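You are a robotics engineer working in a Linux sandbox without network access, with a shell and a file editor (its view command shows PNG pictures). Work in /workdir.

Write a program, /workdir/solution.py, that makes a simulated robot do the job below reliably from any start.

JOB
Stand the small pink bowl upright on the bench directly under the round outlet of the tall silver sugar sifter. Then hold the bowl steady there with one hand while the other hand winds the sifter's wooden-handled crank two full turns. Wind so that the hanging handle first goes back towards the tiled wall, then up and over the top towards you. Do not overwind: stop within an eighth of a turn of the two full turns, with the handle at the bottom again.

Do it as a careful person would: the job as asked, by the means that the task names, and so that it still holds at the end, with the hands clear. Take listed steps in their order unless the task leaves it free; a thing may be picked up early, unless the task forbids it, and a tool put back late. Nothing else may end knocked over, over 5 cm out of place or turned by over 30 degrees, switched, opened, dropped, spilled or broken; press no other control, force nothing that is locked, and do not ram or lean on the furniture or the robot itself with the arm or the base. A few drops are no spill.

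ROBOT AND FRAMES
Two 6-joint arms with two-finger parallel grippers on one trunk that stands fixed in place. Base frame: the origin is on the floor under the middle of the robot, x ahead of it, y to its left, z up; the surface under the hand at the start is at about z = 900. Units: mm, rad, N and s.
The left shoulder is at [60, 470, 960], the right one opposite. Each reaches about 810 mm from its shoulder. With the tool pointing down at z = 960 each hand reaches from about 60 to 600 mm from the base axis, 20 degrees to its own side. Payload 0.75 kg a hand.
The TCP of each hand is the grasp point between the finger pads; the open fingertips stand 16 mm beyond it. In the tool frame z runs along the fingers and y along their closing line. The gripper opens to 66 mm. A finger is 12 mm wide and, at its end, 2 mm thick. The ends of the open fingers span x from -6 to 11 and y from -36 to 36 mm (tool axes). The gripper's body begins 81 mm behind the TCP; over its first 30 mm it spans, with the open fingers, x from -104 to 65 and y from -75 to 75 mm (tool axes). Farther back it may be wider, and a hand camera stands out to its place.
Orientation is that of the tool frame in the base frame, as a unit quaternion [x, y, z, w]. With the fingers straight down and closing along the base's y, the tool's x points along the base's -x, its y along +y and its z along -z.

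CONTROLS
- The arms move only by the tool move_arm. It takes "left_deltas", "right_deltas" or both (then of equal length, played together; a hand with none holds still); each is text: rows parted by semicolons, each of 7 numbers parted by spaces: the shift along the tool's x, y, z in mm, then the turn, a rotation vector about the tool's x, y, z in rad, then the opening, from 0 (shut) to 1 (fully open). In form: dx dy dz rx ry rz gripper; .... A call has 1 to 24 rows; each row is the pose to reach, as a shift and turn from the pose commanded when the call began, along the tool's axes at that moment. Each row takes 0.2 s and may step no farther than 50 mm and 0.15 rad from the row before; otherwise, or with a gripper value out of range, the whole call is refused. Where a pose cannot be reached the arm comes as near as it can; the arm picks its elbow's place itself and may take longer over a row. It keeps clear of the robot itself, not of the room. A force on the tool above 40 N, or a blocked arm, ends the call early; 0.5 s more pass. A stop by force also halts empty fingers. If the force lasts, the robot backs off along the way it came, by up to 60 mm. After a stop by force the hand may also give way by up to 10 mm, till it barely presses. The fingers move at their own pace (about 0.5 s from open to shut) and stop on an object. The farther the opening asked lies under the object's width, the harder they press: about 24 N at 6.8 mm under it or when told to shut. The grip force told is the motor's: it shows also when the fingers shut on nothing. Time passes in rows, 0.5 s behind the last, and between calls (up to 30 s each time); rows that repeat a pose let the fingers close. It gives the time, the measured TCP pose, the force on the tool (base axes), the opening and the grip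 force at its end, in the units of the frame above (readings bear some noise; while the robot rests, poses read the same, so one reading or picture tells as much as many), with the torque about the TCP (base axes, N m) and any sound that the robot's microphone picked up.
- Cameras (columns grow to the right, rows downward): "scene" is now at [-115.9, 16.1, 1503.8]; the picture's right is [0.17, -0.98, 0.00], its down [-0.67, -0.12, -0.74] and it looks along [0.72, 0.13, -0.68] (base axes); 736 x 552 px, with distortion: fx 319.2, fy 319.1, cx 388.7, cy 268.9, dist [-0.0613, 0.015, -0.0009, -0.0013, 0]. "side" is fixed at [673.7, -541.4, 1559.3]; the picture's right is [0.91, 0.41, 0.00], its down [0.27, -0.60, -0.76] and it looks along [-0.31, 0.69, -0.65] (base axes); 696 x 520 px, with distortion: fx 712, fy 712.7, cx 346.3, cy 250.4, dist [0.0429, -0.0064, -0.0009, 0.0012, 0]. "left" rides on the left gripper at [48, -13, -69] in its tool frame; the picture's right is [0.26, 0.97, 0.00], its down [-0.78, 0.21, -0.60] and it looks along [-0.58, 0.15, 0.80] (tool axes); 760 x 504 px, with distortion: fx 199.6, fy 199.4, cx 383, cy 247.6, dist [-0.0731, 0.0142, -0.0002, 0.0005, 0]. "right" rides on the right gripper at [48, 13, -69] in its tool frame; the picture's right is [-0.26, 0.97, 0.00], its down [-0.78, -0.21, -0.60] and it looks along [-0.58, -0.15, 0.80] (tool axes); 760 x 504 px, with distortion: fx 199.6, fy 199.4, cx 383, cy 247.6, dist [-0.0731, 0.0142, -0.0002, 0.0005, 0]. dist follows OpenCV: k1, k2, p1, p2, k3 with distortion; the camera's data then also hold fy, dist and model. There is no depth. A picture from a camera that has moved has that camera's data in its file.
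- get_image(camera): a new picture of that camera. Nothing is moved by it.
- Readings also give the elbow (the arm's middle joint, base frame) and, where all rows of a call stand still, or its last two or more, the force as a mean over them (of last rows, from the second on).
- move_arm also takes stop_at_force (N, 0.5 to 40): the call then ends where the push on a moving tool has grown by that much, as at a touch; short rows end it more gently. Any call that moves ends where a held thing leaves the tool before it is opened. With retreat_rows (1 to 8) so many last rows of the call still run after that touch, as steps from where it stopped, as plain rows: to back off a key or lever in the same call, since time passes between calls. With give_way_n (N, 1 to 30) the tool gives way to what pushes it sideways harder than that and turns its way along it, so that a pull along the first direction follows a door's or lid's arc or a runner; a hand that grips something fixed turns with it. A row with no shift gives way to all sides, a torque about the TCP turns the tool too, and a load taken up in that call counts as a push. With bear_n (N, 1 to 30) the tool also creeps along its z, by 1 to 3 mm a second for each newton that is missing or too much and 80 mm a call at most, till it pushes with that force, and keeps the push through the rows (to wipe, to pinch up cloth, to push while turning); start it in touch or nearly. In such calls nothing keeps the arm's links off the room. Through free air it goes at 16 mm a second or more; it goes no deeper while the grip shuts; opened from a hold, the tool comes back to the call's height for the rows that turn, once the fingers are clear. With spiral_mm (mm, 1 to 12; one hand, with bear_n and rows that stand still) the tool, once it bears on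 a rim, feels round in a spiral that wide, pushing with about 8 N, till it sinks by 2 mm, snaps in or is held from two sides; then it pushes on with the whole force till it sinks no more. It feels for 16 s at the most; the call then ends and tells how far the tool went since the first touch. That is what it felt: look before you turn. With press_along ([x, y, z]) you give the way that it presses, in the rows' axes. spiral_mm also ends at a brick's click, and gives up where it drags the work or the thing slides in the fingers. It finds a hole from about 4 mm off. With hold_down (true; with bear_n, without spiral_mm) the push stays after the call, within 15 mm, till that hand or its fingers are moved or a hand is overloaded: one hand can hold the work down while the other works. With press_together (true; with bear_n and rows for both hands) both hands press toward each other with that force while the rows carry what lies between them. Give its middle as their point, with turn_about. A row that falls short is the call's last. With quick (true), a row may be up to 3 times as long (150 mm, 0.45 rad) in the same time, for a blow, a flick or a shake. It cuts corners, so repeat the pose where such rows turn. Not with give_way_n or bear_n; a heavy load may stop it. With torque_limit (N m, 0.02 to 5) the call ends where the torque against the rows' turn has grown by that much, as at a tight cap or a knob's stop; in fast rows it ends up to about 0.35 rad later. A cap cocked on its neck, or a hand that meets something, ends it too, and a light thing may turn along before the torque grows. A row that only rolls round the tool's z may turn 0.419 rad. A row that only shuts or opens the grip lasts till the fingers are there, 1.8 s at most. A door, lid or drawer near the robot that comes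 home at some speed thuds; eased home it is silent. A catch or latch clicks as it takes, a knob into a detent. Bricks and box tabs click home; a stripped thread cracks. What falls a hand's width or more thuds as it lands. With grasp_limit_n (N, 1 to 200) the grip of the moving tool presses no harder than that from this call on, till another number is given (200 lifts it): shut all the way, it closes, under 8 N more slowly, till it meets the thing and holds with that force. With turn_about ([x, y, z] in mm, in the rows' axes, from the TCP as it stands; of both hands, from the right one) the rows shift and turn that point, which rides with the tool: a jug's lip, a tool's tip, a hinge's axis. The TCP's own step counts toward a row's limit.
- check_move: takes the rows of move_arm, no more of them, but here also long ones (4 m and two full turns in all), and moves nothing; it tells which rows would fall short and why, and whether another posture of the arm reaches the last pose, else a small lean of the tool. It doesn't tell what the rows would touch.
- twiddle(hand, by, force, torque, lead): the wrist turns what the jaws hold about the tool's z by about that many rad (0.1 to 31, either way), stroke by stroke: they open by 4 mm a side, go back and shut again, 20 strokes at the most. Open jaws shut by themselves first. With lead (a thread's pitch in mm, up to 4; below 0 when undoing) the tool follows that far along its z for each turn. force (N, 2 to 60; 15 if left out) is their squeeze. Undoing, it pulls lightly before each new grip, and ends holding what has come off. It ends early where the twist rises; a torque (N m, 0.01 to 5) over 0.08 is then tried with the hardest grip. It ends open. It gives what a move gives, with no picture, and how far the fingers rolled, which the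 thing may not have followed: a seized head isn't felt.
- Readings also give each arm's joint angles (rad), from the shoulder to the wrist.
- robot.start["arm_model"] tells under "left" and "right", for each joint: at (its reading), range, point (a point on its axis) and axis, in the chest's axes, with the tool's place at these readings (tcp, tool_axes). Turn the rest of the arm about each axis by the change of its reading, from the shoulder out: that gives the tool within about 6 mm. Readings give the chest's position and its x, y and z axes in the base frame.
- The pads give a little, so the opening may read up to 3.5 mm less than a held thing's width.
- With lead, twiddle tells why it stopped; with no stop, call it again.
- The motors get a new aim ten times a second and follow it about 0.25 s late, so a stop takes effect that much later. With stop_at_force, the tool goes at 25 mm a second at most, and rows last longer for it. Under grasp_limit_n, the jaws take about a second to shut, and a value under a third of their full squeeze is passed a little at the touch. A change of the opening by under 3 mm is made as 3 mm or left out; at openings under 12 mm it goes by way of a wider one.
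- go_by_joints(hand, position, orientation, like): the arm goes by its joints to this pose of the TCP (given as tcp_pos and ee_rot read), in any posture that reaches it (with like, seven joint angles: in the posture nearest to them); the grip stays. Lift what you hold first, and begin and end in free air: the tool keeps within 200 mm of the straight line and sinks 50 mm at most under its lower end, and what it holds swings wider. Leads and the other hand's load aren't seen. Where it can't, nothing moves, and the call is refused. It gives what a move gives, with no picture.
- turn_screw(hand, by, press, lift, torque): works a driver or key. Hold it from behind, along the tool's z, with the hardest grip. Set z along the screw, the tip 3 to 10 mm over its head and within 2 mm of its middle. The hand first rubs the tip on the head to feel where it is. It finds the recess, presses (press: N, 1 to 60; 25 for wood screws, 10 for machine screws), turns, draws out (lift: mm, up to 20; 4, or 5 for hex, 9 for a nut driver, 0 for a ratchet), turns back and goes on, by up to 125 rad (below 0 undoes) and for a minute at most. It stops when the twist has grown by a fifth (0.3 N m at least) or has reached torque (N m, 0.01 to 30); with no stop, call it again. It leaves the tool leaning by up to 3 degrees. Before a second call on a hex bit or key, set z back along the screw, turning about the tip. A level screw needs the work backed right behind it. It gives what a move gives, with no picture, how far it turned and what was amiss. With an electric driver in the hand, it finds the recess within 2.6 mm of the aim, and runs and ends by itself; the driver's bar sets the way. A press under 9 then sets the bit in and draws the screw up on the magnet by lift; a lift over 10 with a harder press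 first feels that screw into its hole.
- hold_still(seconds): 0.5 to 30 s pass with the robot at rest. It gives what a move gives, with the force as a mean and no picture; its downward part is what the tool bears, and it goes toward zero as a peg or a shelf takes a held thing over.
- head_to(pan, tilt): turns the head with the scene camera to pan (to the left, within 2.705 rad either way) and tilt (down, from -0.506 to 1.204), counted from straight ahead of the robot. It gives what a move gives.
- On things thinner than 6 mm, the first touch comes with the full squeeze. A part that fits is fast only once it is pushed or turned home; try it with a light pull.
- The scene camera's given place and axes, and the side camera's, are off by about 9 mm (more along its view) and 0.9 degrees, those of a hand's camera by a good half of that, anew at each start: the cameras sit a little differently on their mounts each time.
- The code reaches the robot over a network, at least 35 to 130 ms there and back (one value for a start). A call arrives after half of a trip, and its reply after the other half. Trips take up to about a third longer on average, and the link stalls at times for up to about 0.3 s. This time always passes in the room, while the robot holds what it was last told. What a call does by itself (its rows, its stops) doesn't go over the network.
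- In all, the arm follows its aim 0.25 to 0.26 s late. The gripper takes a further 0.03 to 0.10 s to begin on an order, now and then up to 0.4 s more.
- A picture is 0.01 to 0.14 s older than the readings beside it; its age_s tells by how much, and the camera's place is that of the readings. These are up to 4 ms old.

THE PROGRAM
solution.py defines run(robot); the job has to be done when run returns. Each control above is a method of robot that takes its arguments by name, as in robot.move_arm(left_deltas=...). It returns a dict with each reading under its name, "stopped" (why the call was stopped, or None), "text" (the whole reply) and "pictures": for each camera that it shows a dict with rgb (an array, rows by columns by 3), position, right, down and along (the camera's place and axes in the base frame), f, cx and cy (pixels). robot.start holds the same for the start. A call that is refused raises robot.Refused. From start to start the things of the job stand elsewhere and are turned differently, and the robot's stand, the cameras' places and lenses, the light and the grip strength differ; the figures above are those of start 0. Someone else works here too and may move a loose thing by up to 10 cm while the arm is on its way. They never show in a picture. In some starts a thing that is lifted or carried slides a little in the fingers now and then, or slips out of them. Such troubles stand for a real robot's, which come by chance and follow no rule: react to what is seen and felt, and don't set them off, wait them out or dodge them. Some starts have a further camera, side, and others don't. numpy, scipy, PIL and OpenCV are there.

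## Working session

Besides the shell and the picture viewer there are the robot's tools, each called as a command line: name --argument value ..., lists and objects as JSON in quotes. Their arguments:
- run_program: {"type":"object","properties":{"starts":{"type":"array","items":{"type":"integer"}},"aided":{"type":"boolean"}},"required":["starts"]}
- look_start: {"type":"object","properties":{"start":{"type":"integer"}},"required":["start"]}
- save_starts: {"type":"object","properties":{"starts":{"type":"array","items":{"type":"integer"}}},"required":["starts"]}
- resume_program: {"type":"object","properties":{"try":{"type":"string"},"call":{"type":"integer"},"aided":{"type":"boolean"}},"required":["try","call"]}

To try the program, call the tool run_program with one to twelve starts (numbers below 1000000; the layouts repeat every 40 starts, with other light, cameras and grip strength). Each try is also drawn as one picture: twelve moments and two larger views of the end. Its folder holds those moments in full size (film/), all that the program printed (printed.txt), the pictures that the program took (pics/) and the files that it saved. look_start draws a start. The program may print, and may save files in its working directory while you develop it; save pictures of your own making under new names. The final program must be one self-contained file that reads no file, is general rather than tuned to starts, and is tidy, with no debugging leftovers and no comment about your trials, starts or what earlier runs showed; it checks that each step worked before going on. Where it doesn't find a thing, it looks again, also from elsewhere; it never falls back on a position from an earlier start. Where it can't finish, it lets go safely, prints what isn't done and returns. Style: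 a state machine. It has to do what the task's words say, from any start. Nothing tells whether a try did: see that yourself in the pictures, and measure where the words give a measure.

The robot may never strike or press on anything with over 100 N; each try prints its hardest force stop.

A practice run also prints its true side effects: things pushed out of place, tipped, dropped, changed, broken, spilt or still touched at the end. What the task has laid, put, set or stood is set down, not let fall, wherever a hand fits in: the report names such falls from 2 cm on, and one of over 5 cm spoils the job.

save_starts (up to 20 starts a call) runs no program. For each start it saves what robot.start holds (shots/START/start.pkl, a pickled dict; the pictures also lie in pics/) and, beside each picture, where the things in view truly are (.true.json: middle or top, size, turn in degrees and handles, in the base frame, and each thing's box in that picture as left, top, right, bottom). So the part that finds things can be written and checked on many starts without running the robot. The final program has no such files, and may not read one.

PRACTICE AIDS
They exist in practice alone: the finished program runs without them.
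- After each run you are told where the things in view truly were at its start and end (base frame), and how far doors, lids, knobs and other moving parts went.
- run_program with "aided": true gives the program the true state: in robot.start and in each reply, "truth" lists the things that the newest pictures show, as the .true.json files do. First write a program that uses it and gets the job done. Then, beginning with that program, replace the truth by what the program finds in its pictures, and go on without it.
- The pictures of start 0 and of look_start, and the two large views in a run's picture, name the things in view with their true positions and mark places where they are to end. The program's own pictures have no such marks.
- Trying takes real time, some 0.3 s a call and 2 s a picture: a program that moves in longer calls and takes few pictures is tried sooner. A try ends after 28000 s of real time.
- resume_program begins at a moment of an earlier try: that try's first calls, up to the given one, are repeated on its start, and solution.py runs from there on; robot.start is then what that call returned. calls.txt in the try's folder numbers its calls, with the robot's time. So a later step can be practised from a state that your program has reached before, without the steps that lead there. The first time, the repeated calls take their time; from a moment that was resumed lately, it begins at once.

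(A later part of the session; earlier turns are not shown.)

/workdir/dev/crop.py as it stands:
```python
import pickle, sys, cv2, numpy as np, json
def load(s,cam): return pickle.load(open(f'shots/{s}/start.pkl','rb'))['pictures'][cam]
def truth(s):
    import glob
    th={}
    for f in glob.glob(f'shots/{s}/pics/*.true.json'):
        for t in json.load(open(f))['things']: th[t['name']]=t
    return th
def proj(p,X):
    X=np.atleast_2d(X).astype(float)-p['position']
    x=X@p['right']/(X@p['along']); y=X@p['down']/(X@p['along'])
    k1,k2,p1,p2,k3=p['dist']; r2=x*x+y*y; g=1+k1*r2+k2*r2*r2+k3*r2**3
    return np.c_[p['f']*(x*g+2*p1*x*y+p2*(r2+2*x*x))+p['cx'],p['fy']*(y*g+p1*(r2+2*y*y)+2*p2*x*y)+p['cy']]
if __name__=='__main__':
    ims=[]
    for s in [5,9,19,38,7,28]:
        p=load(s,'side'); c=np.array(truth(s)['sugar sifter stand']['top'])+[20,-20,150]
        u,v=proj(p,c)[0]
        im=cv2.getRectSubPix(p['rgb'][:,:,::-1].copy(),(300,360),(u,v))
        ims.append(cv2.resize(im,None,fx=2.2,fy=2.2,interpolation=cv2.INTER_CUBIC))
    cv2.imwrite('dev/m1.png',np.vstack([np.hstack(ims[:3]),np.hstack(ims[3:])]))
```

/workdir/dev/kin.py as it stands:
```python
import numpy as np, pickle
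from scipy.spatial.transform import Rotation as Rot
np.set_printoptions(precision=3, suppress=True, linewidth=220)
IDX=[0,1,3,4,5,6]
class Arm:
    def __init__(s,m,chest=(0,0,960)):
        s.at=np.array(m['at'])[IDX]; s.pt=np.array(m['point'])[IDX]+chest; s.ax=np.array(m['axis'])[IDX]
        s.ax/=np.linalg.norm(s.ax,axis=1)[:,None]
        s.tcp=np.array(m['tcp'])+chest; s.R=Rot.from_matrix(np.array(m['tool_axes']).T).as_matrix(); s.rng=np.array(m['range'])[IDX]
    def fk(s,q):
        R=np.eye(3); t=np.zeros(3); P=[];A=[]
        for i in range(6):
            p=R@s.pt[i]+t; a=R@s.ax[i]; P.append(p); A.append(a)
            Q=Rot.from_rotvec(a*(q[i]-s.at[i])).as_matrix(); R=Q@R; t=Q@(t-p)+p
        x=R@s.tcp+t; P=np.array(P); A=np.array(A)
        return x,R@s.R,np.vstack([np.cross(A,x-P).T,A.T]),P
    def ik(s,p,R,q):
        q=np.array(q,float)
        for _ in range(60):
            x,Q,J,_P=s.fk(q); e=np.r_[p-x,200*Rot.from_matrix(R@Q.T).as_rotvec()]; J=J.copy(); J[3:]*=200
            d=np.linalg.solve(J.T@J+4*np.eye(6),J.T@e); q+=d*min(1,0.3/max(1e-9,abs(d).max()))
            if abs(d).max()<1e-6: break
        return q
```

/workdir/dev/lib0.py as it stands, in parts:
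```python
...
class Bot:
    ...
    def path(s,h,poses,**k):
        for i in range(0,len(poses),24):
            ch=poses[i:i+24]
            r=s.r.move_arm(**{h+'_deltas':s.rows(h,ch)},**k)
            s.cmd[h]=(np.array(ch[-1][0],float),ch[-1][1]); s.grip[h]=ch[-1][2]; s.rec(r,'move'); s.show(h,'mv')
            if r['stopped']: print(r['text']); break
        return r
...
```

run_program --starts '[12,24,37]' --aided true

```text
start 12: the program ran to its end; ended at 91 s after 75 calls; force stops 0; side effects: none; picture: runs/006_start12/film.png
truly, at the start (base frame, mm): small bowl middle [500.0, 113.0, 928.0], turned 13.0 degrees; sugar sifter stand top [690.0, 120.0, 900.0], turned 180.0 degrees; sugar sifter crank middle [690.0, 35.0, 1033.0], turned to 0.0 degrees (shut 0.0, open 360.0); egg wash bowl middle [490.0, -100.0, 920.0], turned 180.0 degrees; plum pastry middle [469.0, 310.0, 915.0]; chilled pie in its tin middle [612.0, -100.0, 915.0], turned 180.0 degrees
truly, at the end (base frame, mm): small bowl middle [500.0, 113.0, 928.0], turned 13.0 degrees; sugar sifter stand top [690.0, 120.0, 900.0], turned 180.0 degrees; sugar sifter crank middle [690.0, 35.0, 1033.0], turned to 0.0 degrees (shut 0.0, open 360.0); plum pastry middle [469.0, 310.0, 915.0]; rolling pin middle [630.0, -400.0, 928.0], turned -90.0 degrees; dough ball middle [810.0, -400.0, 920.0]; poppy seed mill crank middle [690.0, 445.0, 1033.0], turned to 0.0 degrees (shut 0.0, open 360.0); dough ball middle [810.0, -280.0, 919.0]; baking tray middle [840.0, -400.0, 908.0], turned -90.0 degrees; dough ball middle [810.0, -520.0, 919.0]; small steel bowl middle [690.0, 530.0, 930.0], turned 180.0 degrees; poppy seed tin lid middle [490.0, 670.0, 1010.0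], turned -90.0 degrees; poppy seed tin middle [490.0, 670.0, 950.0], turned -90.0 degrees; chilled pie in its tin middle [612.0, -100.0, 915.0], turned 180.0 degrees; glazing brush middle [785.0, -110.0, 906.0], turned -90.0 degrees; egg wash bowl middle [490.0, -100.0, 920.0], turned 180.0 degrees
truly, parts that move: sugar sifter crank turns from 0 (shut) to 360 (open) degrees: 0 at the start, 0 to 0 on the way, 0 at the end; poppy seed mill crank turns from 0 (shut) to 360 (open) degrees: 0 at the start, 0 to 0 on the way, 0 at the end; nozzle drawer slides from 0 (shut) to 370 (open) mm: 0 at the start, 0 to 0 on the way, 0 at the end
right [ 0.156  0.134  1.891 -0.002 -0.649  1.572]
right [ 0.27   0.644  1.039 -0.004 -0.236  1.574]
right [ 0.187 -0.051  2.046 -0.002 -0.722  1.571]
right [ 0.37  -0.008  2.167 -0.002 -0.777  1.571]
right [ 0.255  0.188  1.741 -0.002 -0.578  1.572]
right [ 0.277 -0.122  2.332 -0.002 -0.85   1.571]
right [ 0.331 -0.139  2.193 -0.002 -0.789  1.571]
right [ 0.378  0.194  1.831 -0.002 -0.621  1.572]
right [ 0.189  0.351  1.537 -0.002 -0.48   1.572]
left [ 0.066 -0.278  2.022  0.531  0.641 -3.68 ]
left [ 0.157 -0.071  1.793  0.545  0.611 -3.67 ]
left [ 0.271 -0.265  1.817  0.396  0.839 -3.517]
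left [ 0.356 -0.141  1.761  0.446  0.736 -3.564]
left [ 0.167 -0.263  2.058  0.84   0.499 -3.969]
left [ 0.258 -0.306  2.013  0.447  0.719 -3.601]
left [ 0.352 -0.06   1.756  0.435  0.697 -3.569]
left [ 0.144 -0.309  2.077  0.688  0.564 -3.828]
left [ 0.252 -0.145  1.941  0.691  0.526 -3.825]

start 24: the program ran to its end; ended at 96 s after 75 calls; force stops 0; side effects: none; picture: runs/006_start24/film.png
truly, at the start (base frame, mm): small bowl middle [465.0, 100.0, 928.0], turned -151.0 degrees; sugar sifter stand top [690.0, 120.0, 900.0], turned -180.0 degrees; sugar sifter crank middle [690.0, 35.0, 1033.0], turned to 0.0 degrees (shut 0.0, open 360.0); egg wash bowl middle [490.0, -100.0, 920.0], turned 180.0 degrees; plum pastry middle [469.0, 310.0, 915.0]; chilled pie in its tin middle [612.0, -100.0, 915.0], turned 180.0 degrees
truly, at the end (base frame, mm): small bowl middle [465.0, 100.0, 928.0], turned -151.0 degrees; sugar sifter stand top [690.0, 120.0, 900.0], turned -180.0 degrees; sugar sifter crank middle [690.0, 35.0, 1033.0], turned to 0.0 degrees (shut 0.0, open 360.0); plum pastry middle [469.0, 310.0, 915.0]; poppy seed mill crank middle [690.0, 445.0, 1033.0], turned to 0.0 degrees (shut 0.0, open 360.0); rolling pin middle [630.0, -400.0, 928.0], turned -90.0 degrees; small steel bowl middle [690.0, 530.0, 930.0], turned 180.0 degrees; poppy seed tin lid middle [490.0, 670.0, 1010.0], turned -90.0 degrees; poppy seed tin middle [490.0, 670.0, 950.0], turned -90.0 degrees; chilled pie in its tin middle [612.0, -100.0, 915.0], turned 180.0 degrees; egg wash bowl middle [490.0, -100.0, 920.0], turned 180.0 degrees; dough ball middle [810.0, -280.0, 919.0]; dough ball middle [810.0, -400.0, 920.0]; baking tray middle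 [840.0, -400.0, 908.0], turned -90.0 degrees; dough ball middle [810.0, -520.0, 919.0]; glazing brush middle [785.0, -110.0, 906.0], turned -90.0 degrees
truly, parts that move: sugar sifter crank turns from 0 (shut) to 360 (open) degrees: 0 at the start, 0 to 0 on the way, 0 at the end; poppy seed mill crank turns from 0 (shut) to 360 (open) degrees: 0 at the start, 0 to 0 on the way, 0 at the end; nozzle drawer slides from 0 (shut) to 370 (open) mm: 0 at the start, 0 to 0 on the way, 0 at the end
right [ 0.254 -0.082  2.12  -0.002 -0.756  1.571]
right [ 0.277  0.332  1.617 -0.002 -0.519  1.572]
right [ 0.164 -0.065  2.255 -0.002 -0.817  1.571]
right [ 0.149  0.601  1.136 -0.004 -0.284  1.573]
right [ 0.206  0.247  1.676 -0.002 -0.547  1.572]
right [ 0.252 -0.104  2.178 -0.002 -0.783  1.571]
right [ 0.344 -0.113  2.172 -0.002 -0.78   1.571]
right [ 0.345  0.248  1.732 -0.002 -0.574  1.572]
right [ 0.303  0.055  2.11  -0.002 -0.752  1.571]
left [ 0.312 -0.252  2.028  0.552  0.611 -3.705]
left [ 0.072 -0.131  1.773  0.449  0.721 -3.572]
left [ 0.318 -0.075  1.6    0.374  0.847 -3.479]
left [ 0.4   -0.056  1.716  0.417  0.729 -3.545]
left [ 0.033 -0.279  1.978  0.536  0.658 -3.672]
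left [ 0.283 -0.081  1.968  0.964  0.422 -4.1  ]
left [ 0.119 -0.098  1.753  0.606  0.606 -3.705]
left [ 0.359 -0.083  1.743  0.406  0.742 -3.538]
left [ 0.155 -0.03   1.709  0.51   0.646 -3.626]

start 37: the program ran to its end; ended at 105 s after 76 calls; force stops 0; side effects: none; picture: runs/006_start37/film.png
truly, at the start (base frame, mm): small bowl middle [385.0, 156.0, 928.0], turned -82.0 degrees; sugar sifter stand top [690.0, 120.0, 900.0], turned 180.0 degrees; sugar sifter crank middle [690.0, 35.0, 1033.0], turned to 0.0 degrees (shut 0.0, open 360.0); egg wash bowl middle [490.0, -100.0, 920.0], turned 180.0 degrees; plum pastry middle [469.0, 310.0, 915.0]; chilled pie in its tin middle [612.0, -100.0, 915.0], turned 180.0 degrees
truly, at the end (base frame, mm): small bowl middle [385.0, 156.0, 928.0], turned -82.0 degrees; sugar sifter stand top [690.0, 120.0, 900.0], turned 180.0 degrees; sugar sifter crank middle [690.0, 35.0, 1033.0], turned to 0.0 degrees (shut 0.0, open 360.0); dough ball middle [810.0, -280.0, 919.0]; glazing brush middle [785.0, -110.0, 906.0], turned -90.0 degrees; plum pastry middle [469.0, 310.0, 915.0]; dough ball middle [810.0, -400.0, 920.0]; baking tray middle [840.0, -400.0, 908.0], turned -90.0 degrees; chilled pie in its tin middle [612.0, -100.0, 915.0], turned 180.0 degrees; rolling pin middle [630.0, -400.0, 928.0], turned -90.0 degrees; poppy seed tin lid middle [490.0, 670.0, 1010.0], turned -90.0 degrees; poppy seed mill crank middle [690.0, 445.0, 1033.0], turned to 0.0 degrees (shut 0.0, open 360.0); poppy seed tin middle [490.0, 670.0, 950.0], turned -90.0 degrees; dough ball middle [810.0, -520.0, 919.0]; small steel bowl middle [690.0, 530.0, 930.0], turned 180.0 degrees; egg wash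 bowl middle [490.0, -100.0, 920.0], turned 180.0 degrees
truly, parts that move: sugar sifter crank turns from 0 (shut) to 360 (open) degrees: 0 at the start, 0 to 0 on the way, 0 at the end; poppy seed mill crank turns from 0 (shut) to 360 (open) degrees: 0 at the start, 0 to 0 on the way, 0 at the end
right [ 0.272  0.328  1.514 -0.002 -0.469  1.572]
right [ 0.299  0.47   1.434 -0.003 -0.43   1.572]
right [ 0.218  0.567  1.26  -0.003 -0.345  1.573]
right [ 0.347  0.723  0.93  -0.006 -0.182  1.575]
right [ 0.206  0.484  1.341 -0.003 -0.385  1.572]
right [ 0.269  0.568  1.246 -0.003 -0.338  1.573]
right [ 0.318  0.545  1.179 -0.003 -0.305  1.573]
right [ 0.377 -0.119  2.217 -0.002 -0.799  1.571]
right [ 0.277  0.669  0.894 -0.006 -0.164  1.576]
left [ 0.041 -0.376  2.139  0.823  0.536 -3.954]
left [ 0.338 -0.162  1.849  0.699  0.56  -3.8  ]
left [ 0.032 -0.275  2.091  0.606  0.572 -3.766]
left [ 0.394 -0.021  1.527  0.358  0.87  -3.46 ]
left [ 0.364 -0.234  1.993  0.696  0.55  -3.825]
left [ 0.374 -0.047  1.71   0.494  0.666 -3.609]
left [ 0.354 -0.063  1.845  0.491  0.617 -3.638]
left [ 0.19  -0.15   1.711  0.404  0.807 -3.516]
left [ 0.144 -0.175  1.784  0.375  0.811 -3.507]
```

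```bash
cd /workdir; cat > dev/id2.py <<'E'
import sys; sys.path.insert(0,'dev')
from kin import *
def grav(A,q):
    x,R,J,P=A.fk(q); ax=J[3:].T
    pts=[(1,0.8,(P[1]+P[2])/2),(2,1.1,(P[2]+P[4])/2),(4,1.1,P[4]*0.6+x*0.4)]
    return np.array([sum(m*np.cross(p-P[j],[0,0,-9.81])@ax[j]/1000 for k,m,p in pts if k>=j) for j in range(6)])
for run in sys.argv[1:]:
    m=pickle.load(open(run+'/model.pkl','rb')); log=pickle.load(open(run+'/log.pkl','rb'))
    for h in('right','left'):
        A=Arm(m[h]); qp=None; D=[]; cp=None
        for tag,r,c in log:
            q=np.array(r[h+'_joint angles'])[IDX]
            if qp is not None and np.linalg.norm(c[h][0]-cp)>0.01:
                x,R,J,P=A.fk(q); qc=A.ik(c[h][0],Rot.from_quat(c[h][1]).as_matrix(),q)
                tau=J[:3].T@np.array(r[h+'_force'])/1000+J[3:].T@np.array(r[h+'_ft_torque'])
                D.append(np.r_[q-qp,qc-q,grav(A,q),tau,q])
            qp=q; cp=c[h][0]
        D=np.array(D); print(run,h,len(D), D[-1,24:])
        for j in range(6):
            dq,e,g,t=D[:,j],D[:,6+j]*1000,D[:,12+j],D[:,18+j]; k=(abs(dq)>0.012)&(abs(D[:,6:12]).max(1)<0.1)
            s=np.sign(dq); X=np.c_[g,s,s*abs(g)][k] if j in(1,2,4) else np.c_[np.ones(len(s)),s][k]
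            w=np.linalg.lstsq(X,e[k],rcond=None)[0]; print('  j',j,'n',k.sum(),'g',g.min().round(1),g.max().round(1),'w',w.round(2),'rms',np.std(e[k]-X@w).round(1),'tauf',np.mean(t[k]*s[k]).round(2))
E
python3 dev/id2.py runs/006_start12 runs/006_start24 runs/006_start37
```

```text
runs/006_start12 right 37 [ 0.124  0.38   1.517 -0.052 -0.476  1.566]
  j 0 n 28 g 0.0 0.0 w [0.26 3.04] rms 2.4 tauf -0.49
  j 1 n 18 g 2.8 11.5 w [-2.69 11.64  0.8 ] rms 2.2 tauf -2.74
  j 2 n 20 g 4.6 5.7 w [-1.36 19.66 -1.94] rms 1.9 tauf -2.17
  j 3 n 23 g -0.0 0.0 w [2.19 0.82] rms 6.1 tauf 0.01
  j 4 n 31 g 0.6 0.9 w [-2.82  7.64 -3.48] rms 3.6 tauf -0.02
  j 5 n 28 g 0.0 0.0 w [-0.48 -0.18] rms 7.3 tauf -0.01
runs/006_start12 left 37 [ 0.309 -0.199  2.018  0.4    0.518 -2.812]
  j 0 n 1 g 0.0 0.0 w [-3.93  3.93] rms 0.0 tauf -0.09
  j 1 n 1 g 3.9 6.4 w [-0.33 -0.08 -0.33] rms 0.0 tauf -1.22
  j 2 n 1 g 5.3 5.6 w [-0.1  -0.02 -0.1 ] rms 0.0 tauf -0.74
  j 3 n 1 g -0.3 -0.1 w [4.51 4.51] rms 0.0 tauf 0.21
  j 4 n 1 g 0.5 0.7 w [-2.66  4.6   2.66] rms 0.0 tauf -0.06
  j 5 n 1 g 0.0 0.0 w [-6.56  6.56] rms 0.0 tauf -0.09
runs/006_start24 right 37 [ 0.262  0.017  2.091  0.066 -0.771  1.566]
  j 0 n 24 g 0.0 0.0 w [-0.04  1.81] rms 2.2 tauf -0.42
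  j 1 n 23 g 2.8 11.4 w [-2.73 11.73  0.97] rms 3.4 tauf -3.46
  j 2 n 22 g 4.6 5.6 w [-1.32 20.75 -2.23] rms 3.2 tauf -1.98
  j 3 n 21 g -0.0 0.0 w [ 0.94 -0.24] rms 6.4 tauf -0.01
  j 4 n 27 g 0.6 0.9 w [-9.21  9.49 -7.82] rms 4.4 tauf -0.05
  j 5 n 25 g 0.0 0.0 w [-2.73  0.53] rms 7.0 tauf -0.01
runs/006_start24 left 37 [ 0.087 -0.175  1.892  0.445  0.607 -3.004]
  j 0 n 1 g 0.0 0.0 w [-3.11  3.11] rms 0.0 tauf -0.56
  j 1 n 1 g 3.6 7.2 w [-0.21 -0.05 -0.21] rms 0.0 tauf -1.5
  j 2 n 1 g 5.2 5.5 w [-0. -0. -0.] rms 0.0 tauf -0.95
  j 3 n 1 g -0.3 -0.1 w [5.1 5.1] rms 0.0 tauf 0.22
  j 4 n 1 g 0.5 0.6 w [-2.91  5.04  2.91] rms 0.0 tauf -0.27
  j 5 n 1 g 0.0 0.0 w [-6.64  6.64] rms 0.0 tauf 0.01
runs/006_start37 right 37 [ 0.33   0.805  0.904 -0.051 -0.166  1.689]
  j 0 n 27 g 0.0 0.0 w [0.66 2.16] rms 2.3 tauf -0.2
  j 1 n 17 g 2.8 12.2 w [-2.68 16.77  0.68] rms 2.5 tauf -2.85
  j 2 n 25 g 4.9 5.7 w [-1.23 36.22 -5.14] rms 4.1 tauf -2.15
  j 3 n 25 g -0.0 0.1 w [ 6.14 -3.12] rms 13.7 tauf -0.03
  j 4 n 24 g 0.6 0.9 w [-5.43  3.87  3.78] rms 3.5 tauf -0.27
  j 5 n 33 g 0.0 0.0 w [-7.05 -2.53] rms 13.6 tauf 0.0
runs/006_start37 left 38 [-0.04  -0.379  1.988  0.424  0.939 -2.916]
  j 0 n 1 g 0.0 0.0 w [-1.74  1.74] rms 0.0 tauf 0.0
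  j 1 n 1 g 2.4 6.1 w [0.26 0.07 0.26] rms 0.0 tauf -2.3
  j 2 n 1 g 5.3 5.6 w [0.01 0.   0.01] rms 0.0 tauf -3.06
  j 3 n 1 g -0.4 -0.2 w [3.22 3.22] rms 0.0 tauf 0.41
  j 4 n 1 g 0.4 0.7 w [-1.92  3.28  1.92] rms 0.0 tauf 0.65
  j 5 n 1 g 0.0 0.0 w [-5.78  5.78] rms 0.0 tauf -0.09
```

```bash
cd /workdir; cat > dev/shape.py <<'E'
import sys; sys.path.insert(0,'dev')
from crop import *
from scipy.spatial.transform import Rotation as Rot
from scipy.ndimage import map_coordinates
np.set_printoptions(precision=1, suppress=True, linewidth=200)
a=np.linspace(0,2*np.pi,72,endpoint=False); C,S=np.cos(a),np.sin(a)
def lathe(*prof): return np.vstack([np.c_[r*C,r*S,np.full(72,z)] for r,z in prof])
def rod(r,y0,y1,z): return np.vstack([np.c_[r*C,np.full(72,y),z+r*S] for y in(y0,y1)])
def box(x0,x1,y0,y1,z0,z1): return np.array([[x,y,z] for x in(x0,x1) for y in(y0,y1) for z in(z0,z1)],float)
P0=dict(rt=62,zt=329,rr=49,zr=222,rc=51,zb=165,hr=11,h0=-66,h1=-126,ur=11,u1=-64,p0=91,p1=195,pw=78,pz=12,q0=112,q1=141,qw=14,qz=212,az=188,br=42,bm=39,bz=26,bf=20,hz=115,uz=200)
K=list(P0)
def solids(p,B):
    return dict(handle=rod(p['hr'],p['h0'],p['h1'],p['hz']),hub=rod(p['ur'],-52,p['u1'],p['uz']),hopper=lathe((p['rr'],p['zr']),(p['rt'],p['zt'])),drum=lathe((p['rc'],p['zb']),(p['rc'],p['zr'])),
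      arm=box(50,p['q1'],-p['qw'],p['qw'],p['az'],p['qz']),post=box(p['q0'],p['q1'],-p['qw'],p['qw'],p['pz'],p['az']),plate=box(p['p0'],p['p1'],-p['pw'],p['pw'],1,p['pz']),
      bowl=lathe((p['bf'],0),(p['bm'],p['bz']),(p['br'],54),(p['br']-1.5,56))+B)
def cam(p,e):
    p=dict(p); R=Rot.from_rotvec(e[3:]*0.01).as_matrix()
    for k in('right','down','along'): p[k]=R@p[k]
    p['position']=p['position']+e[:3]*6; return p
def samples(p,sol,T):
    hulls={}; out=[]
    for n,X in sol.items():
        uv=proj(p,X+T); idx=cv2.convexHull(uv.astype(np.float32),returnPoints=False)[:,0]; hulls[n]=(uv,idx)
    for n,(uv,idx) in hulls.items():
        j=np.roll(idx,-1); L=np.linalg.norm(uv[j]-uv[idx],axis=1); cs=np.r_[0,np.cumsum(L)]; s=np.arange(1,cs[-1],3.0); k=np.searchsorted(cs,s)-1; f=(s-cs[k])/L[k]
        t=(uv[j]-uv[idx])[k]/L[k,None]; nr=np.c_[t[:,1],-t[:,0]]; pt=uv[idx[k]]*(1-f[:,None])+uv[j[k]]*f[:,None]
        ok=np.ones(len(s),bool)
        for m,(uv2,idx2) in hulls.items():
            if m!=n and not(n in('handle','hub') and m in('drum','hopper','plate','post')):
                h=uv2[idx2].astype(np.float32); ok&=np.array([cv2.pointPolygonTest(h,(float(q[0]),float(q[1])),True)<-1.5 for q in pt+nr])
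        H,W=p['rgb'].shape[:2]; ok&=(pt[:,0]>12)&(pt[:,0]<W-12)&(pt[:,1]>12)&(pt[:,1]<H-12)
        out.append((n,idx[k][ok],j[k][ok],f[ok],nr[ok]))
    return out
def pts(p,sol,T,sm): return np.vstack([proj(p,sol[n][i]*(1-f[:,None])+sol[n][j]*f[:,None]+T) for n,i,j,f,_ in sm if len(i)])
if __name__=='__main__':
    ss=[0,1,2,3,4,5,7,9,10,11,14,16,19,21,22,23,25,27,28,29,31,32,34,35,36,38,39]
    V=[load(s,'side') for s in ss]; T=[np.array(truth(s)['sugar sifter stand']['top']) for s in ss]; B=[np.array(truth(s)['small bowl']['centre'])-t-[0,0,28] for s,t in zip(ss,T)]
    G=[cv2.GaussianBlur(np.log(v['rgb'].astype(np.float32)+10),(0,0),0.7) for v in V]
    x=np.array([P0[k] for k in K],float); E=np.zeros((len(ss),6))
    for i in range(len(ss)):
        sol=solids(P0,B[i]); sm=samples(V[i],sol,T[i]); uv=pts(V[i],sol,T[i],sm); nr=np.vstack([s[4] for s in sm])
        gx=cv2.Sobel(G[i],-1,1,0)/8; gy=cv2.Sobel(G[i],-1,0,1)/8; best=(-1,)
        for du in range(-24,25,2):
            for dv in range(-24,25,2):
                u=np.clip(uv[:,0]+du,0,695).astype(int); v=np.clip(uv[:,1]+dv,0,519).astype(int)
                sc=np.minimum(np.linalg.norm(gx[v,u]*nr[:,:1]+gy[v,u]*nr[:,1:],axis=1),0.12).mean()
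                if sc>best[0]: best=(sc,du,dv)
        E[i,3:]=(V[i]['right']*best[2]-V[i]['down']*best[1])/V[i]['f']*100
    for it,L in enumerate([6,5,4,4,3,3,2.5,2,2]):
        n=len(K); Hh=np.zeros((n+6*len(ss),)*2); g=np.zeros(len(Hh)); rr=[]
        for i in range(len(ss)):
            p=cam(V[i],E[i]); sol=solids(dict(zip(K,x)),B[i]); sm=samples(p,sol,T[i]); uv=pts(p,sol,T[i],sm); nr=np.vstack([s[4] for s in sm])
            d=np.arange(-L-0.5,L+0.6,0.25); q=uv[:,None]+d[None,:,None]*nr[:,None]
            pr=np.stack([map_coordinates(G[i][...,c],[q[...,1],q[...,0]],order=1) for c in range(3)],-1); gr=np.linalg.norm(pr[:,4:]-pr[:,:-4],axis=2); r=d[2:-2][gr.argmax(1)]
            w=np.minimum(gr.max(1)/0.1,1)/(1+(r/(L/4))**2)**2*0.5; rr.append(np.median(abs(r)))
            J=np.zeros((len(uv),len(Hh)))
            for k in range(n): J[:,k]=((pts(p,solids(dict(zip(K,x+np.eye(n)[k]*0.1)),B[i]),T[i],sm)-uv)*nr).sum(1)*10
            for k in range(6): J[:,n+6*i+k]=((pts(cam(V[i],E[i]+np.eye(6)[k]*0.01),sol,T[i],sm)-uv)*nr).sum(1)*100
            Hh+=J.T@(J*w[:,None]); g+=J.T@(w*r)
        pw=np.r_[np.full(n,0.3 if it>1 else 100),np.ones(6*len(ss))]; pw[K.index('hz')]=pw[K.index('uz')]=1e4
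        Hh+=np.diag(pw); g[n:]-=E.ravel(); dx=np.linalg.solve(Hh,g); x+=dx[:n]; E+=dx[n:].reshape(-1,6)
    print({k:round(float(v),1) for k,v in zip(K,x)},np.round(rr,2)); print(E.mean(0),E.std(0))
    ims=[]
    for i in (5,7,12):
        p=cam(V[i],E[i]); sol=solids(dict(zip(K,x)),B[i]); uv=pts(p,sol,T[i],samples(p,sol,T[i])); im=cv2.resize(p['rgb'][:,:,::-1],None,fx=2,fy=2,interpolation=cv2.INTER_CUBIC)
        for u,v in uv*2+0.5: cv2.circle(im,(int(u),int(v)),1,(0,255,0),-1)
        ims.append(im[130:900,700:1392])
    cv2.imwrite('dev/m1.png',np.hstack(ims))
E
time python3 dev/shape.py
```

```text
{'rt': 61.8, 'zt': 330.0, 'rr': 49.4, 'zr': 225.2, 'rc': 51.7, 'zb': 166.0, 'hr': 11.8, 'h0': -64.1, 'h1': -127.1, 'ur': 9.9, 'u1': -67.4, 'p0': 93.5, 'p1': 198.6, 'pw': 78.2, 'pz': 11.1, 'q0': 111.7, 'q1': 143.5, 'qw': 16.4, 'qz': 212.3, 'az': 187.0, 'br': 41.1, 'bm': 37.7, 'bz': 21.4, 'bf': 24.6, 'hz': 115.0, 'uz': 200.0} [0.5 0.2 0.2 0.2 0.2 0.2 0.2 0.5 0.2 0.2 0.2 0.5 0.2 0.2 0.2 0.2 0.2 0.2 0.2 0.2 0.2 0.2 0.2 0.2 0.2 0.2 0.2]
[-0.  -0.1  0.1 -0.  -0.   0. ] [0.5 0.7 0.8 0.5 0.5 0.6]
real	0m8.617s
user	0m13.518s
sys	0m0.333s
```

View /workdir/dev/m1.png

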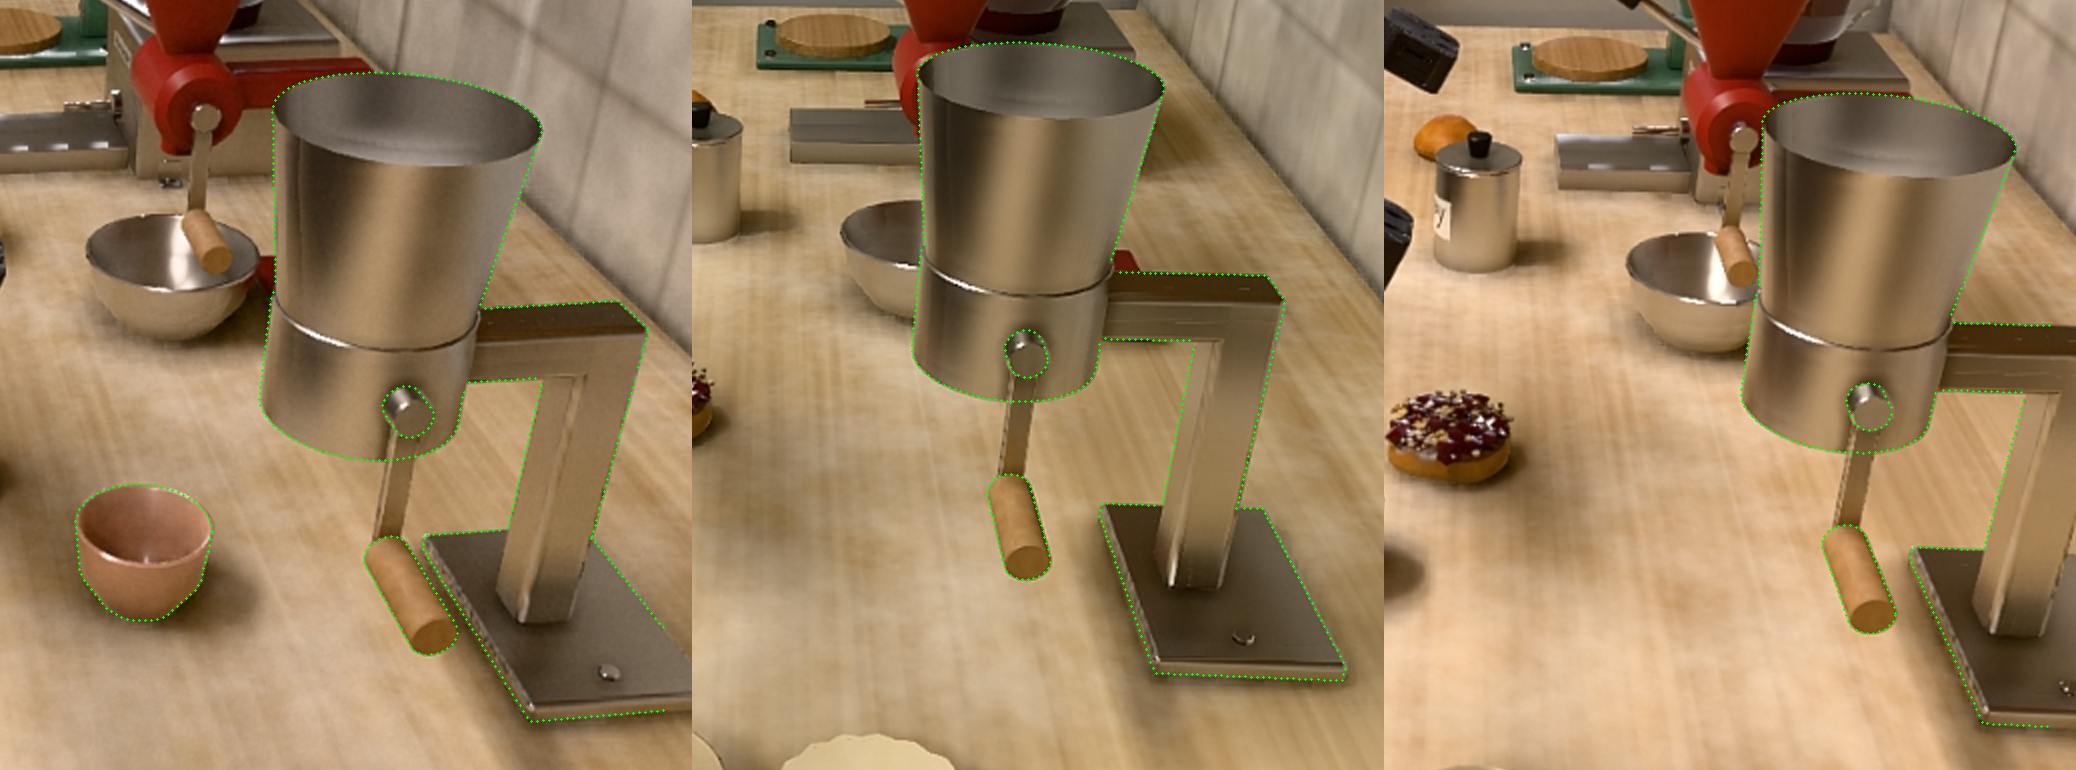

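```bash
cd /workdir; cat > dev/core.py <<'E'
import cv2
import numpy as np
from scipy.spatial.transform import Rotation, Slerp

UP = np.array([0.0, 0.0, 1.0])
LEFT = np.array([0.0, 1.0, 0.0])
FULL_GAP = 66.0


def unit(v):
    return np.asarray(v, float) / np.linalg.norm(v)


def turn(rotvec):
    return cv2.Rodrigues(np.asarray(rotvec, float))[0]


def rotvec(matrix):
    return Rotation.from_matrix(matrix).as_rotvec()


def tool_frame(along, closing):
    """Tool axes as columns, for fingers that point `along` and shut on `closing`."""
    z = unit(along)
    y = unit(closing - z * (closing @ z))
    return np.column_stack([np.cross(y, z), y, z])


def heading(azimuth, dip=0.0):
    """Unit vector at an azimuth, dipping below the level (degrees)."""
    a, d = np.radians([azimuth, dip])
    return np.array([np.cos(a) * np.cos(d), np.sin(a) * np.cos(d), -np.sin(d)])


class Arm:
    """One arm: kinematics, and moves that allow for its sag and friction."""

    JOINTS = [0, 1, 3, 4, 5, 6]
    # Per joint: yield (rad / N m), sag (rad / N m of weight), friction (rad, rad / N m).
    YIELD = 1 / np.array([180.0, 160.0, 220.0, 60.0, 80.0, 30.0])
    SAG = np.array([0, 2.7, 1.3, 0, 5.0, 0]) / 1000
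    DRAG = np.array([2.5, 12.0, 9.5, 0, 5.0, 0]) / 1000
    LOAD_DRAG = np.array([0.85, 0.85, 0, 0, 0, 0]) / 1000

    def __init__(self, rig, side):
        self.rig, self.side = rig, side
        model, chest = rig.robot.start["arm_model"][side], np.array(rig.now["chest position"])
        self.home = np.array(model["at"])[self.JOINTS]
        self.limits = np.array(model["range"])[self.JOINTS]
        self.points = np.array(model["point"])[self.JOINTS] + chest
        self.axes = np.array([unit(model["axis"][j]) for j in self.JOINTS])
        self.tcp = np.array(model["tcp"]) + chest
        self.tool = Rotation.from_matrix(np.array(model["tool_axes"]).T).as_matrix()
        self.shoulder = self.points[1]
        upper, fore = self.points[2] - self.points[1], self.points[4] - self.points[2]
        self.wrist_reach = np.linalg.norm(upper) + np.linalg.norm(fore)
        self.hand_length = np.linalg.norm(self.tcp - self.points[4])
        self.reach = self.wrist_reach + self.hand_length
        self.straight = self.home[2] - np.arccos(unit(upper) @ unit(fore))
        self.opening = self.gap / FULL_GAP
        self.resync()

    @property
    def position(self):
        return np.array(self.rig.now[self.side + "_tcp_pos"])

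    @property
    def frame(self):
        return Rotation.from_quat(self.rig.now[self.side + "_ee_rot"]).as_matrix()

    @property
    def angles(self):
        return np.array(self.rig.now[self.side + "_joint angles"])[self.JOINTS]

    @property
    def gap(self):
        return self.rig.now[self.side + "_finger_gap"]

    def resync(self):
        """Take the measured pose as the commanded one, as the robot does after a stop."""
        self.sent = (self.position, self.frame)
        self.goal = self.angles
        self.way = np.zeros(6)
        self.trim = np.zeros(3)

    def forward(self, q):
        """TCP, tool axes, Jacobian and joint places at the angles q."""
        r, t, points, axes = np.eye(3), np.zeros(3), [], []
        for point, axis, angle in zip(self.points, self.axes, q - self.home):
            points.append(r @ point + t)
            axes.append(r @ axis)
            step = turn(axes[-1] * angle)
            r, t = step @ r, step @ (t - points[-1]) + points[-1]
        tcp, points, axes = r @ self.tcp + t, np.array(points), np.array(axes)
        return tcp, r @ self.tool, np.vstack([np.cross(axes, tcp - points).T, axes.T]), points

    def solve(self, position, frame, seed):
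        """Elbow-up angles near `seed` for a pose, and by how many mm they miss it."""
        q, weight = np.array(seed, float), np.array([1, 1, 1, 200, 200, 200.0])
        low, high = self.limits[:, 0] + 0.03, self.limits[:, 1] - 0.03
        low[2] = self.straight + 0.04
        for _ in range(50):
            tcp, axes, jacobian, _ = self.forward(q)
            miss = weight * np.r_[position - tcp, rotvec(frame @ axes.T)]
            jacobian = jacobian * weight[:, None]
            step = np.linalg.solve(jacobian.T @ jacobian + 25 * np.eye(6), jacobian.T @ miss)
            q = np.clip(q + step * min(1.0, 0.3 / (abs(step).max() + 1e-9)), low, high)
            if np.linalg.norm(miss) < 0.05:
                break
        return q, np.linalg.norm(miss)

    def aim(self, q, push):
        """The pose to command so that the arm comes to rest at q, pushing with `push` (N)."""
        tcp, _, jacobian, points = self.forward(q)
        weight = np.zeros(6)
        for last, kg, place in ((1, 0.8, (points[1] + points[2]) / 2),
                                (2, 1.1, (points[2] + points[4]) / 2),
                                (4, 1.1, 0.6 * points[4] + 0.4 * tcp)):
            torque = (np.cross(place - points, UP * kg * 9.81e-3) * jacobian[3:].T).sum(1)
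            weight[:last + 1] += torque[:last + 1]
        work = jacobian[:3].T @ push / 1000
        drag = self.DRAG + self.LOAD_DRAG * abs(weight + work)
        return self.forward(q + self.SAG * weight + self.YIELD * work + self.way * drag)[:2]

    def row(self, pose):
        position, frame = self.sent
        values = [*(frame.T @ (pose[0] - position)), *rotvec(frame.T @ pose[1]), self.opening]
        return " ".join("%.4f" % v for v in values)

    def send(self, poses, **options):
        """Command these poses, one a row. False if the robot stopped on the way."""
        rows, last = [], self.sent
        for pose in poses:
            shift, spin = pose[0] - last[0], rotvec(last[1].T @ pose[1])
            parts = int(max(np.linalg.norm(shift) / 48, np.linalg.norm(spin) / 0.145)) + 1
            rows += [(last[0] + shift * k / parts, last[1] @ turn(spin * k / parts))
                     for k in range(1, parts + 1)]
            last = pose
        for first in range(0, len(rows), 24):
            batch = rows[first:first + 24]
            text = "; ".join(self.row(pose) for pose in batch)
            reply = self.rig.call("move_arm", **{self.side + "_deltas": text}, **options)
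            self.sent = batch[-1]
            if reply["stopped"]:
                self.resync()
                return False
        return True

    def follow(self, path, pushes=None, **options):
        """Go through a list of joint angles."""
        poses = []
        for k, q in enumerate(path):
            self.way = np.where(abs(q - self.goal) > 5e-4, np.sign(q - self.goal), self.way)
            self.goal = q
            poses.append(self.aim(q, np.zeros(3) if pushes is None else pushes[k]))
        return self.send(poses, **options)

    def swing(self, q):
        """Go to the angles q by turning every joint evenly."""
        travel = np.linalg.norm(self.forward(q)[0] - self.forward(self.goal)[0])
        steps = int(max(abs(q - self.goal).max() / 0.11, travel / 30)) + 1
        self.trim = np.zeros(3)
        return self.follow(list(np.linspace(self.goal, q, steps + 1)[1:]))

    def plan(self, poses):
        path, q = [], self.goal
        for position, frame in poses:
            q, _ = self.solve(position, frame, q)
            path.append(q)
        return path

    def line(self, position, frame, stride=20.0, **options):
        """Move the TCP straight to a pose."""
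        start, axes = self.forward(self.goal)[:2]
        shift, spin = position + self.trim - start, rotvec(axes.T @ frame)
        steps = int(max(np.linalg.norm(shift) / stride, np.linalg.norm(spin) / 0.1)) + 1
        poses = [(start + shift * k / steps, axes @ turn(spin * k / steps))
                 for k in range(1, steps + 1)]
        return self.follow(self.plan(poses), **options)

    def settle(self, position, frame, within=2.0, stride=20.0):
        """Move straight to a pose and correct until the readings agree with it."""
        for _ in range(4):
            if not self.line(position, frame, stride):
                return False
            miss = position - self.position
            if np.linalg.norm(miss) < within:
                break
            self.trim = np.clip(self.trim + 0.8 * miss, -15, 15)
        return np.linalg.norm(miss) < 3 * within + 4

    def grip(self, gap, force=None):
        """Open or shut the fingers where the hand is."""
        self.opening = gap / FULL_GAP
        options = {} if force is None else {"grasp_limit_n": force}
        return self.send([self.sent] * 2, **options)


class Rig:
    """The robot with its newest readings."""

    def __init__(self, robot):
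        self.robot, self.now = robot, robot.start
        self.left, self.right = Arm(self, "left"), Arm(self, "right")

    def call(self, name, **arguments):
        self.now = getattr(self.robot, name)(**arguments)
        return self.now
E
cat > dev/spy.py <<'E'


import pickle as _pk
np.set_printoptions(precision=1, suppress=True, linewidth=200)
class Spy:
    """development only: records every reply"""
    def __init__(s, robot):
        s.r=robot; s.start=robot.start; s.Refused=robot.Refused; s.log=[('start',{}, {k:v for k,v in robot.start.items() if k!='pictures'})]
    def __getattr__(s, name):
        def f(**k):
            r=getattr(s.r,name)(**k); d={a:b for a,b in r.items() if a!='pictures'}
            d['cams']={c:{a:b for a,b in p.items() if a!='rgb'} for c,p in r.get('pictures',{}).items()}
            s.log.append((name,k,d))
            if r.get('stopped'): print('   STOP call',len(s.log)-1,r['stopped'][:150])
            return r
        return f
    def save(s): _pk.dump(s.log,open('log.pkl','wb'))
def things(r):
    return {a['name']:a for a in r.get('truth',[])}
E
cat > dev/e4.py <<'E'
def rim_pose(bowl, az, dip, flare=6):
    side=heading(az+90); a=heading(az,dip)
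    closing=-(side*np.cos(np.radians(flare))-UP*np.sin(np.radians(flare)))
    along=a-closing*(a@closing)
    return bowl+side*38.5+UP*43, tool_frame(along,closing)
def crank_frame(arm,p,k,dip):
    d=p-arm.shoulder; e=np.arctan2(d[2],d[0])-np.radians(dip); c=np.sqrt(1-k*k)
    z=np.array([c*np.cos(e),k,c*np.sin(e)])
    return tool_frame(z,np.cross(z,LEFT))
def run(robot):
    spy=Spy(robot)
    try: job(Rig(spy))
    finally: spy.save()
def job(rig):
    L,R=rig.left,rig.right; T={}
    def pic(c,tag=''):
        T.update(things(rig.call('get_image',camera=c))); b=T.get('small bowl',{})
        print('pic',len(rig.robot.log)-1,c,tag,'bowl',b.get('centre'),b.get('tilt'),'crank',T.get('sugar sifter crank',{}).get('now'),'L',L.position,L.gap,'R',R.position,R.gap)
    T.update(things(rig.now)); S=np.array(T['sugar sifter stand']['top'])
    p=np.array([330,290,1120.]); fr=rim_pose(p,-20,55)[1]
    q,m=L.solve(p,fr,[0.6,-0.3,1.9,-0.4,0.8,-2.6]); print(q*100,m); L.swing(q); print(L.position-p, L.angles*100)
    p=np.array([440,-290,1110.]); q,m=R.solve(p,crank_frame(R,p,0.5,20),[0.5,0,2,0,-0.5,1.57]); print(q*100,m); R.swing(q); print(R.position-p,R.angles*100)
    rig.call('head_to',pan=0.08,tilt=0.65); pic('scene'); pic('left'); pic('right')
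    B=np.array(T['small bowl']['centre'])-UP*28
    def az_of(P): d=P-L.shoulder; return np.degrees(np.arctan2(d[1],d[0]))+16
    dip=46
    L.opening=44/66
    p,fr=rim_pose(B,az_of(B),dip)
    L.settle(p+UP*90-heading(az_of(B))*40,fr,4); pic('left','above'); pic('scene')
    B=np.array(T['small bowl']['centre'])-UP*28; p,fr=rim_pose(B,az_of(B),dip)
    L.settle(p+UP*45,fr); pic('left','above2')
    L.settle(p,fr,stride=10); pic('left','at'); pic('side')
    L.grip(0,20); pic('left','gripped'); pic('side')
    L.line(p+UP*12,fr,6); pic('left','lifted')
    d=unit(S-B); M=S-d*min(70,np.linalg.norm(S-B))
    p,fr=rim_pose(M,az_of(S),dip); L.settle(p+UP*10,fr,3,12); pic('left','mid'); pic('side')
    p,fr=rim_pose(S,az_of(S),dip); L.settle(p+UP*6,fr,2,10); pic('left','over'); pic('side')
    L.line(p-UP*3,fr,4); pic('left','down'); pic('side'); pic('scene'); pic('right')
    C=S+[0,-106,200]; far=C+85*unit((C-R.shoulder)*[1,0,1]); k=unit(far-R.shoulder)[1]
    def at(a): a=np.radians(a); return C+85*np.array([np.sin(a),0,-np.cos(a)])
    def pose(a): return at(a),crank_frame(R,at(a),k,10*max(0,np.cos(np.radians(a))))
    p,fr=pose(0)
    R.settle(p-fr[:,2]*120+UP*25,fr,4); pic('right','far')
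    R.settle(p-fr[:,2]*55,fr); pic('right','near')
    R.settle(p,fr,stride=10); pic('right','at'); R.grip(0,20); pic('right','gripped')
    C=R.position+UP*85; th=0; F=4.0
    for it in range(40):
        to=min(th+30,720); aa=np.linspace(th,to,4)[1:]
        tang=[np.array([np.cos(a),0,np.sin(a)]) for a in np.radians(aa)]
        R.goal=R.solve(*pose(th),R.goal)[0]
        R.follow(R.plan([pose(a) for a in aa]),[F*t for t in tang])
        d=R.position-C; a=np.degrees(np.arctan2(d[0],-d[2])); th+=(a-th+180)%360-180
        J=R.forward(R.goal)[2][:3]; ct=((J.T@tang[-1])**2*R.YIELD).sum()/1000
        F=np.clip(F+0.5*np.radians(to-th)*85/(ct+0.5),0,15); rho=np.hypot(d[0],d[2])-85; C=C+0.4*rho*unit(d*[1,0,1])
        print('wind to %.0f got %.0f F %.1f ct %.1f rho %.1f dy %.1f'%(to,th,F,ct,rho,d[1]),'force',rig.now['right_force'],R.gap,R.angles*100)
        if it%2==1 and it<14: pic('right')
        if th>714: break
    pic('right'); pic('left'); pic('scene')
    p,fr=R.position,R.frame; R.goal=R.angles; R.way*=0; R.line(p,fr); R.grip(56); R.line(p-fr[:,2]*90,fr); pic('right')
    p,fr=L.position,L.frame; L.grip(36); pic('left'); L.line(p+UP*5-fr[:,2]*45,fr,8); L.line(p+UP*45-heading(az_of(S))*130,fr); pic('left'); pic('scene')
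E
cat dev/core.py dev/spy.py dev/e4.py > solution.py
```

```text
(no output)
```

run_program --starts '[5]' --aided true

```text
start 5: the program crashed; ended at 15 s after 5 calls; force stops 0; side effects: none; picture: runs/007_start5/film.png
truly, at the start (base frame, mm): small bowl middle [491.0, 74.0, 928.0], turned -132.0 degrees; sugar sifter stand top [590.0, 20.0, 900.0], turned 180.0 degrees; sugar sifter crank middle [590.0, -65.0, 1033.0], turned to 0.0 degrees (shut 0.0, open 360.0); plum pastry middle [369.0, 210.0, 915.0]; egg wash bowl middle [390.0, -200.0, 920.0], turned 180.0 degrees; chilled pie in its tin middle [512.0, -200.0, 915.0], turned 180.0 degrees; poppy seed mill crank middle [590.0, 345.0, 1033.0], turned to 0.0 degrees (shut 0.0, open 360.0)
truly, at the end (base frame, mm): small bowl middle [491.0, 74.0, 928.0], turned -132.0 degrees; sugar sifter stand top [590.0, 20.0, 900.0], turned 180.0 degrees; sugar sifter crank middle [590.0, -65.0, 1033.0], turned to 0.0 degrees (shut 0.0, open 360.0); egg wash bowl middle [390.0, -200.0, 920.0], turned 180.0 degrees; chilled pie in its tin middle [512.0, -200.0, 915.0], turned 180.0 degrees; plum pastry middle [369.0, 210.0, 915.0]; poppy seed mill crank middle [590.0, 345.0, 1033.0], turned to 0.0 degrees (shut 0.0, open 360.0); rolling pin middle [530.0, -500.0, 928.0], turned -90.0 degrees; poppy seed tin lid middle [390.0, 570.0, 1010.0], turned -90.0 degrees; poppy seed tin middle [390.0, 570.0, 950.0], turned -90.0 degrees; glazing brush middle [685.0, -210.0, 906.0], turned -90.0 degrees; dough ball middle [710.0, -380.0, 919.0]; small steel bowl middle [590.0, 430.0, 930.0], turned 180.0 degrees; dough ball middle [710.0, -500.0, 920.0]; baking tray middle [740.0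, -500.0, 908.0], turned -90.0 degrees; nozzle drawer middle [381.0, -400.0, 697.0], slid to 0.0 (shut 0.0, open 370.0)
truly, parts that move: sugar sifter crank turns from 0 (shut) to 360 (open) degrees: 0 at the start, 0 to 0 on the way, 0 at the end; poppy seed mill crank turns from 0 (shut) to 360 (open) degrees: 0 at the start, 0 to 0 on the way, 0 at the end; nozzle drawer slides from 0 (shut) to 370 (open) mm: 0 at the start, 0 to 0 on the way, 0 at the end
[  63.9  -49.4  196.4   -9.6  105.6 -279.8] 0.0005937552245384384
[-0.3  2.8  6. ] [  62.3  -50.8  196.    -7.9  105.4 -281. ]
[ 36.9 -30.2 243.1 -27.9 -60.  179.2] 0.042367089407452305
[-1.9 -2.7  5.7] [ 36.  -31.9 243.3 -29.7 -60.  181.9]
Traceback (most recent call last):
  File "solution.py", line 239, in run
    try: job(Rig(spy))
         ~~~^^^^^^^^^^
  File "solution.py", line 250, in job
    rig.call('head_to',pan=0.08,tilt=0.65); pic('scene'); pic('left'); pic('right')
                                            ~~~^^^^^^^^^
  File "solution.py", line 245, in pic
    print('pic',len(rig.robot.log)-1,c,tag,'bowl',b.get('centre'),b.get('tilt'),'crank',T.get('sugar sifter crank',{}).get('now'),'L',L.position,L.gap,'R',R.position,R.gap)
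                                                                                                                                      ^^^^^^^^^^
  File "solution.py", line 65, in position
    return np.array(self.rig.now[self.side + "_tcp_pos"])
                    ~~~~~~~~~~~~^^^^^^^^^^^^^^^^^^^^^^^^
KeyError: 'left_tcp_pos'
```

```bash
cd /workdir; python3 - <<'E'
s=open('dev/core.py').read()
s=s.replace('''        self.now = getattr(self.robot, name)(**arguments)
        return self.now
''','''        reply = getattr(self.robot, name)(**arguments)
        self.now = {**self.now, **reply}
        return reply
''')
s=s.replace('''    def forward(self, q):''','''    def anchor(self):
        """In free air: command the present pose outright, so that the command is known."""
        pose = self.aim(self.goal, np.zeros(3))
        try:
            self.rig.call("go_by_joints", hand=self.side, position=pose[0].tolist(),
                          orientation=Rotation.from_matrix(pose[1]).as_quat().tolist(),
                          like=list(self.rig.now[self.side + "_joint angles"]))
            self.sent = pose
        except self.rig.robot.Refused:
            pass

    def forward(self, q):''')
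open('dev/core.py','w').write(s)
s=open('dev/e4.py').read()
s=s.replace("    p=np.array([330,290,1120.])","    L.anchor(); R.anchor(); p=np.array([330,290,1120.])")
open('dev/e4.py','w').write(s)
E
cat dev/core.py dev/spy.py dev/e4.py > solution.py
```

```text
(no output)
```

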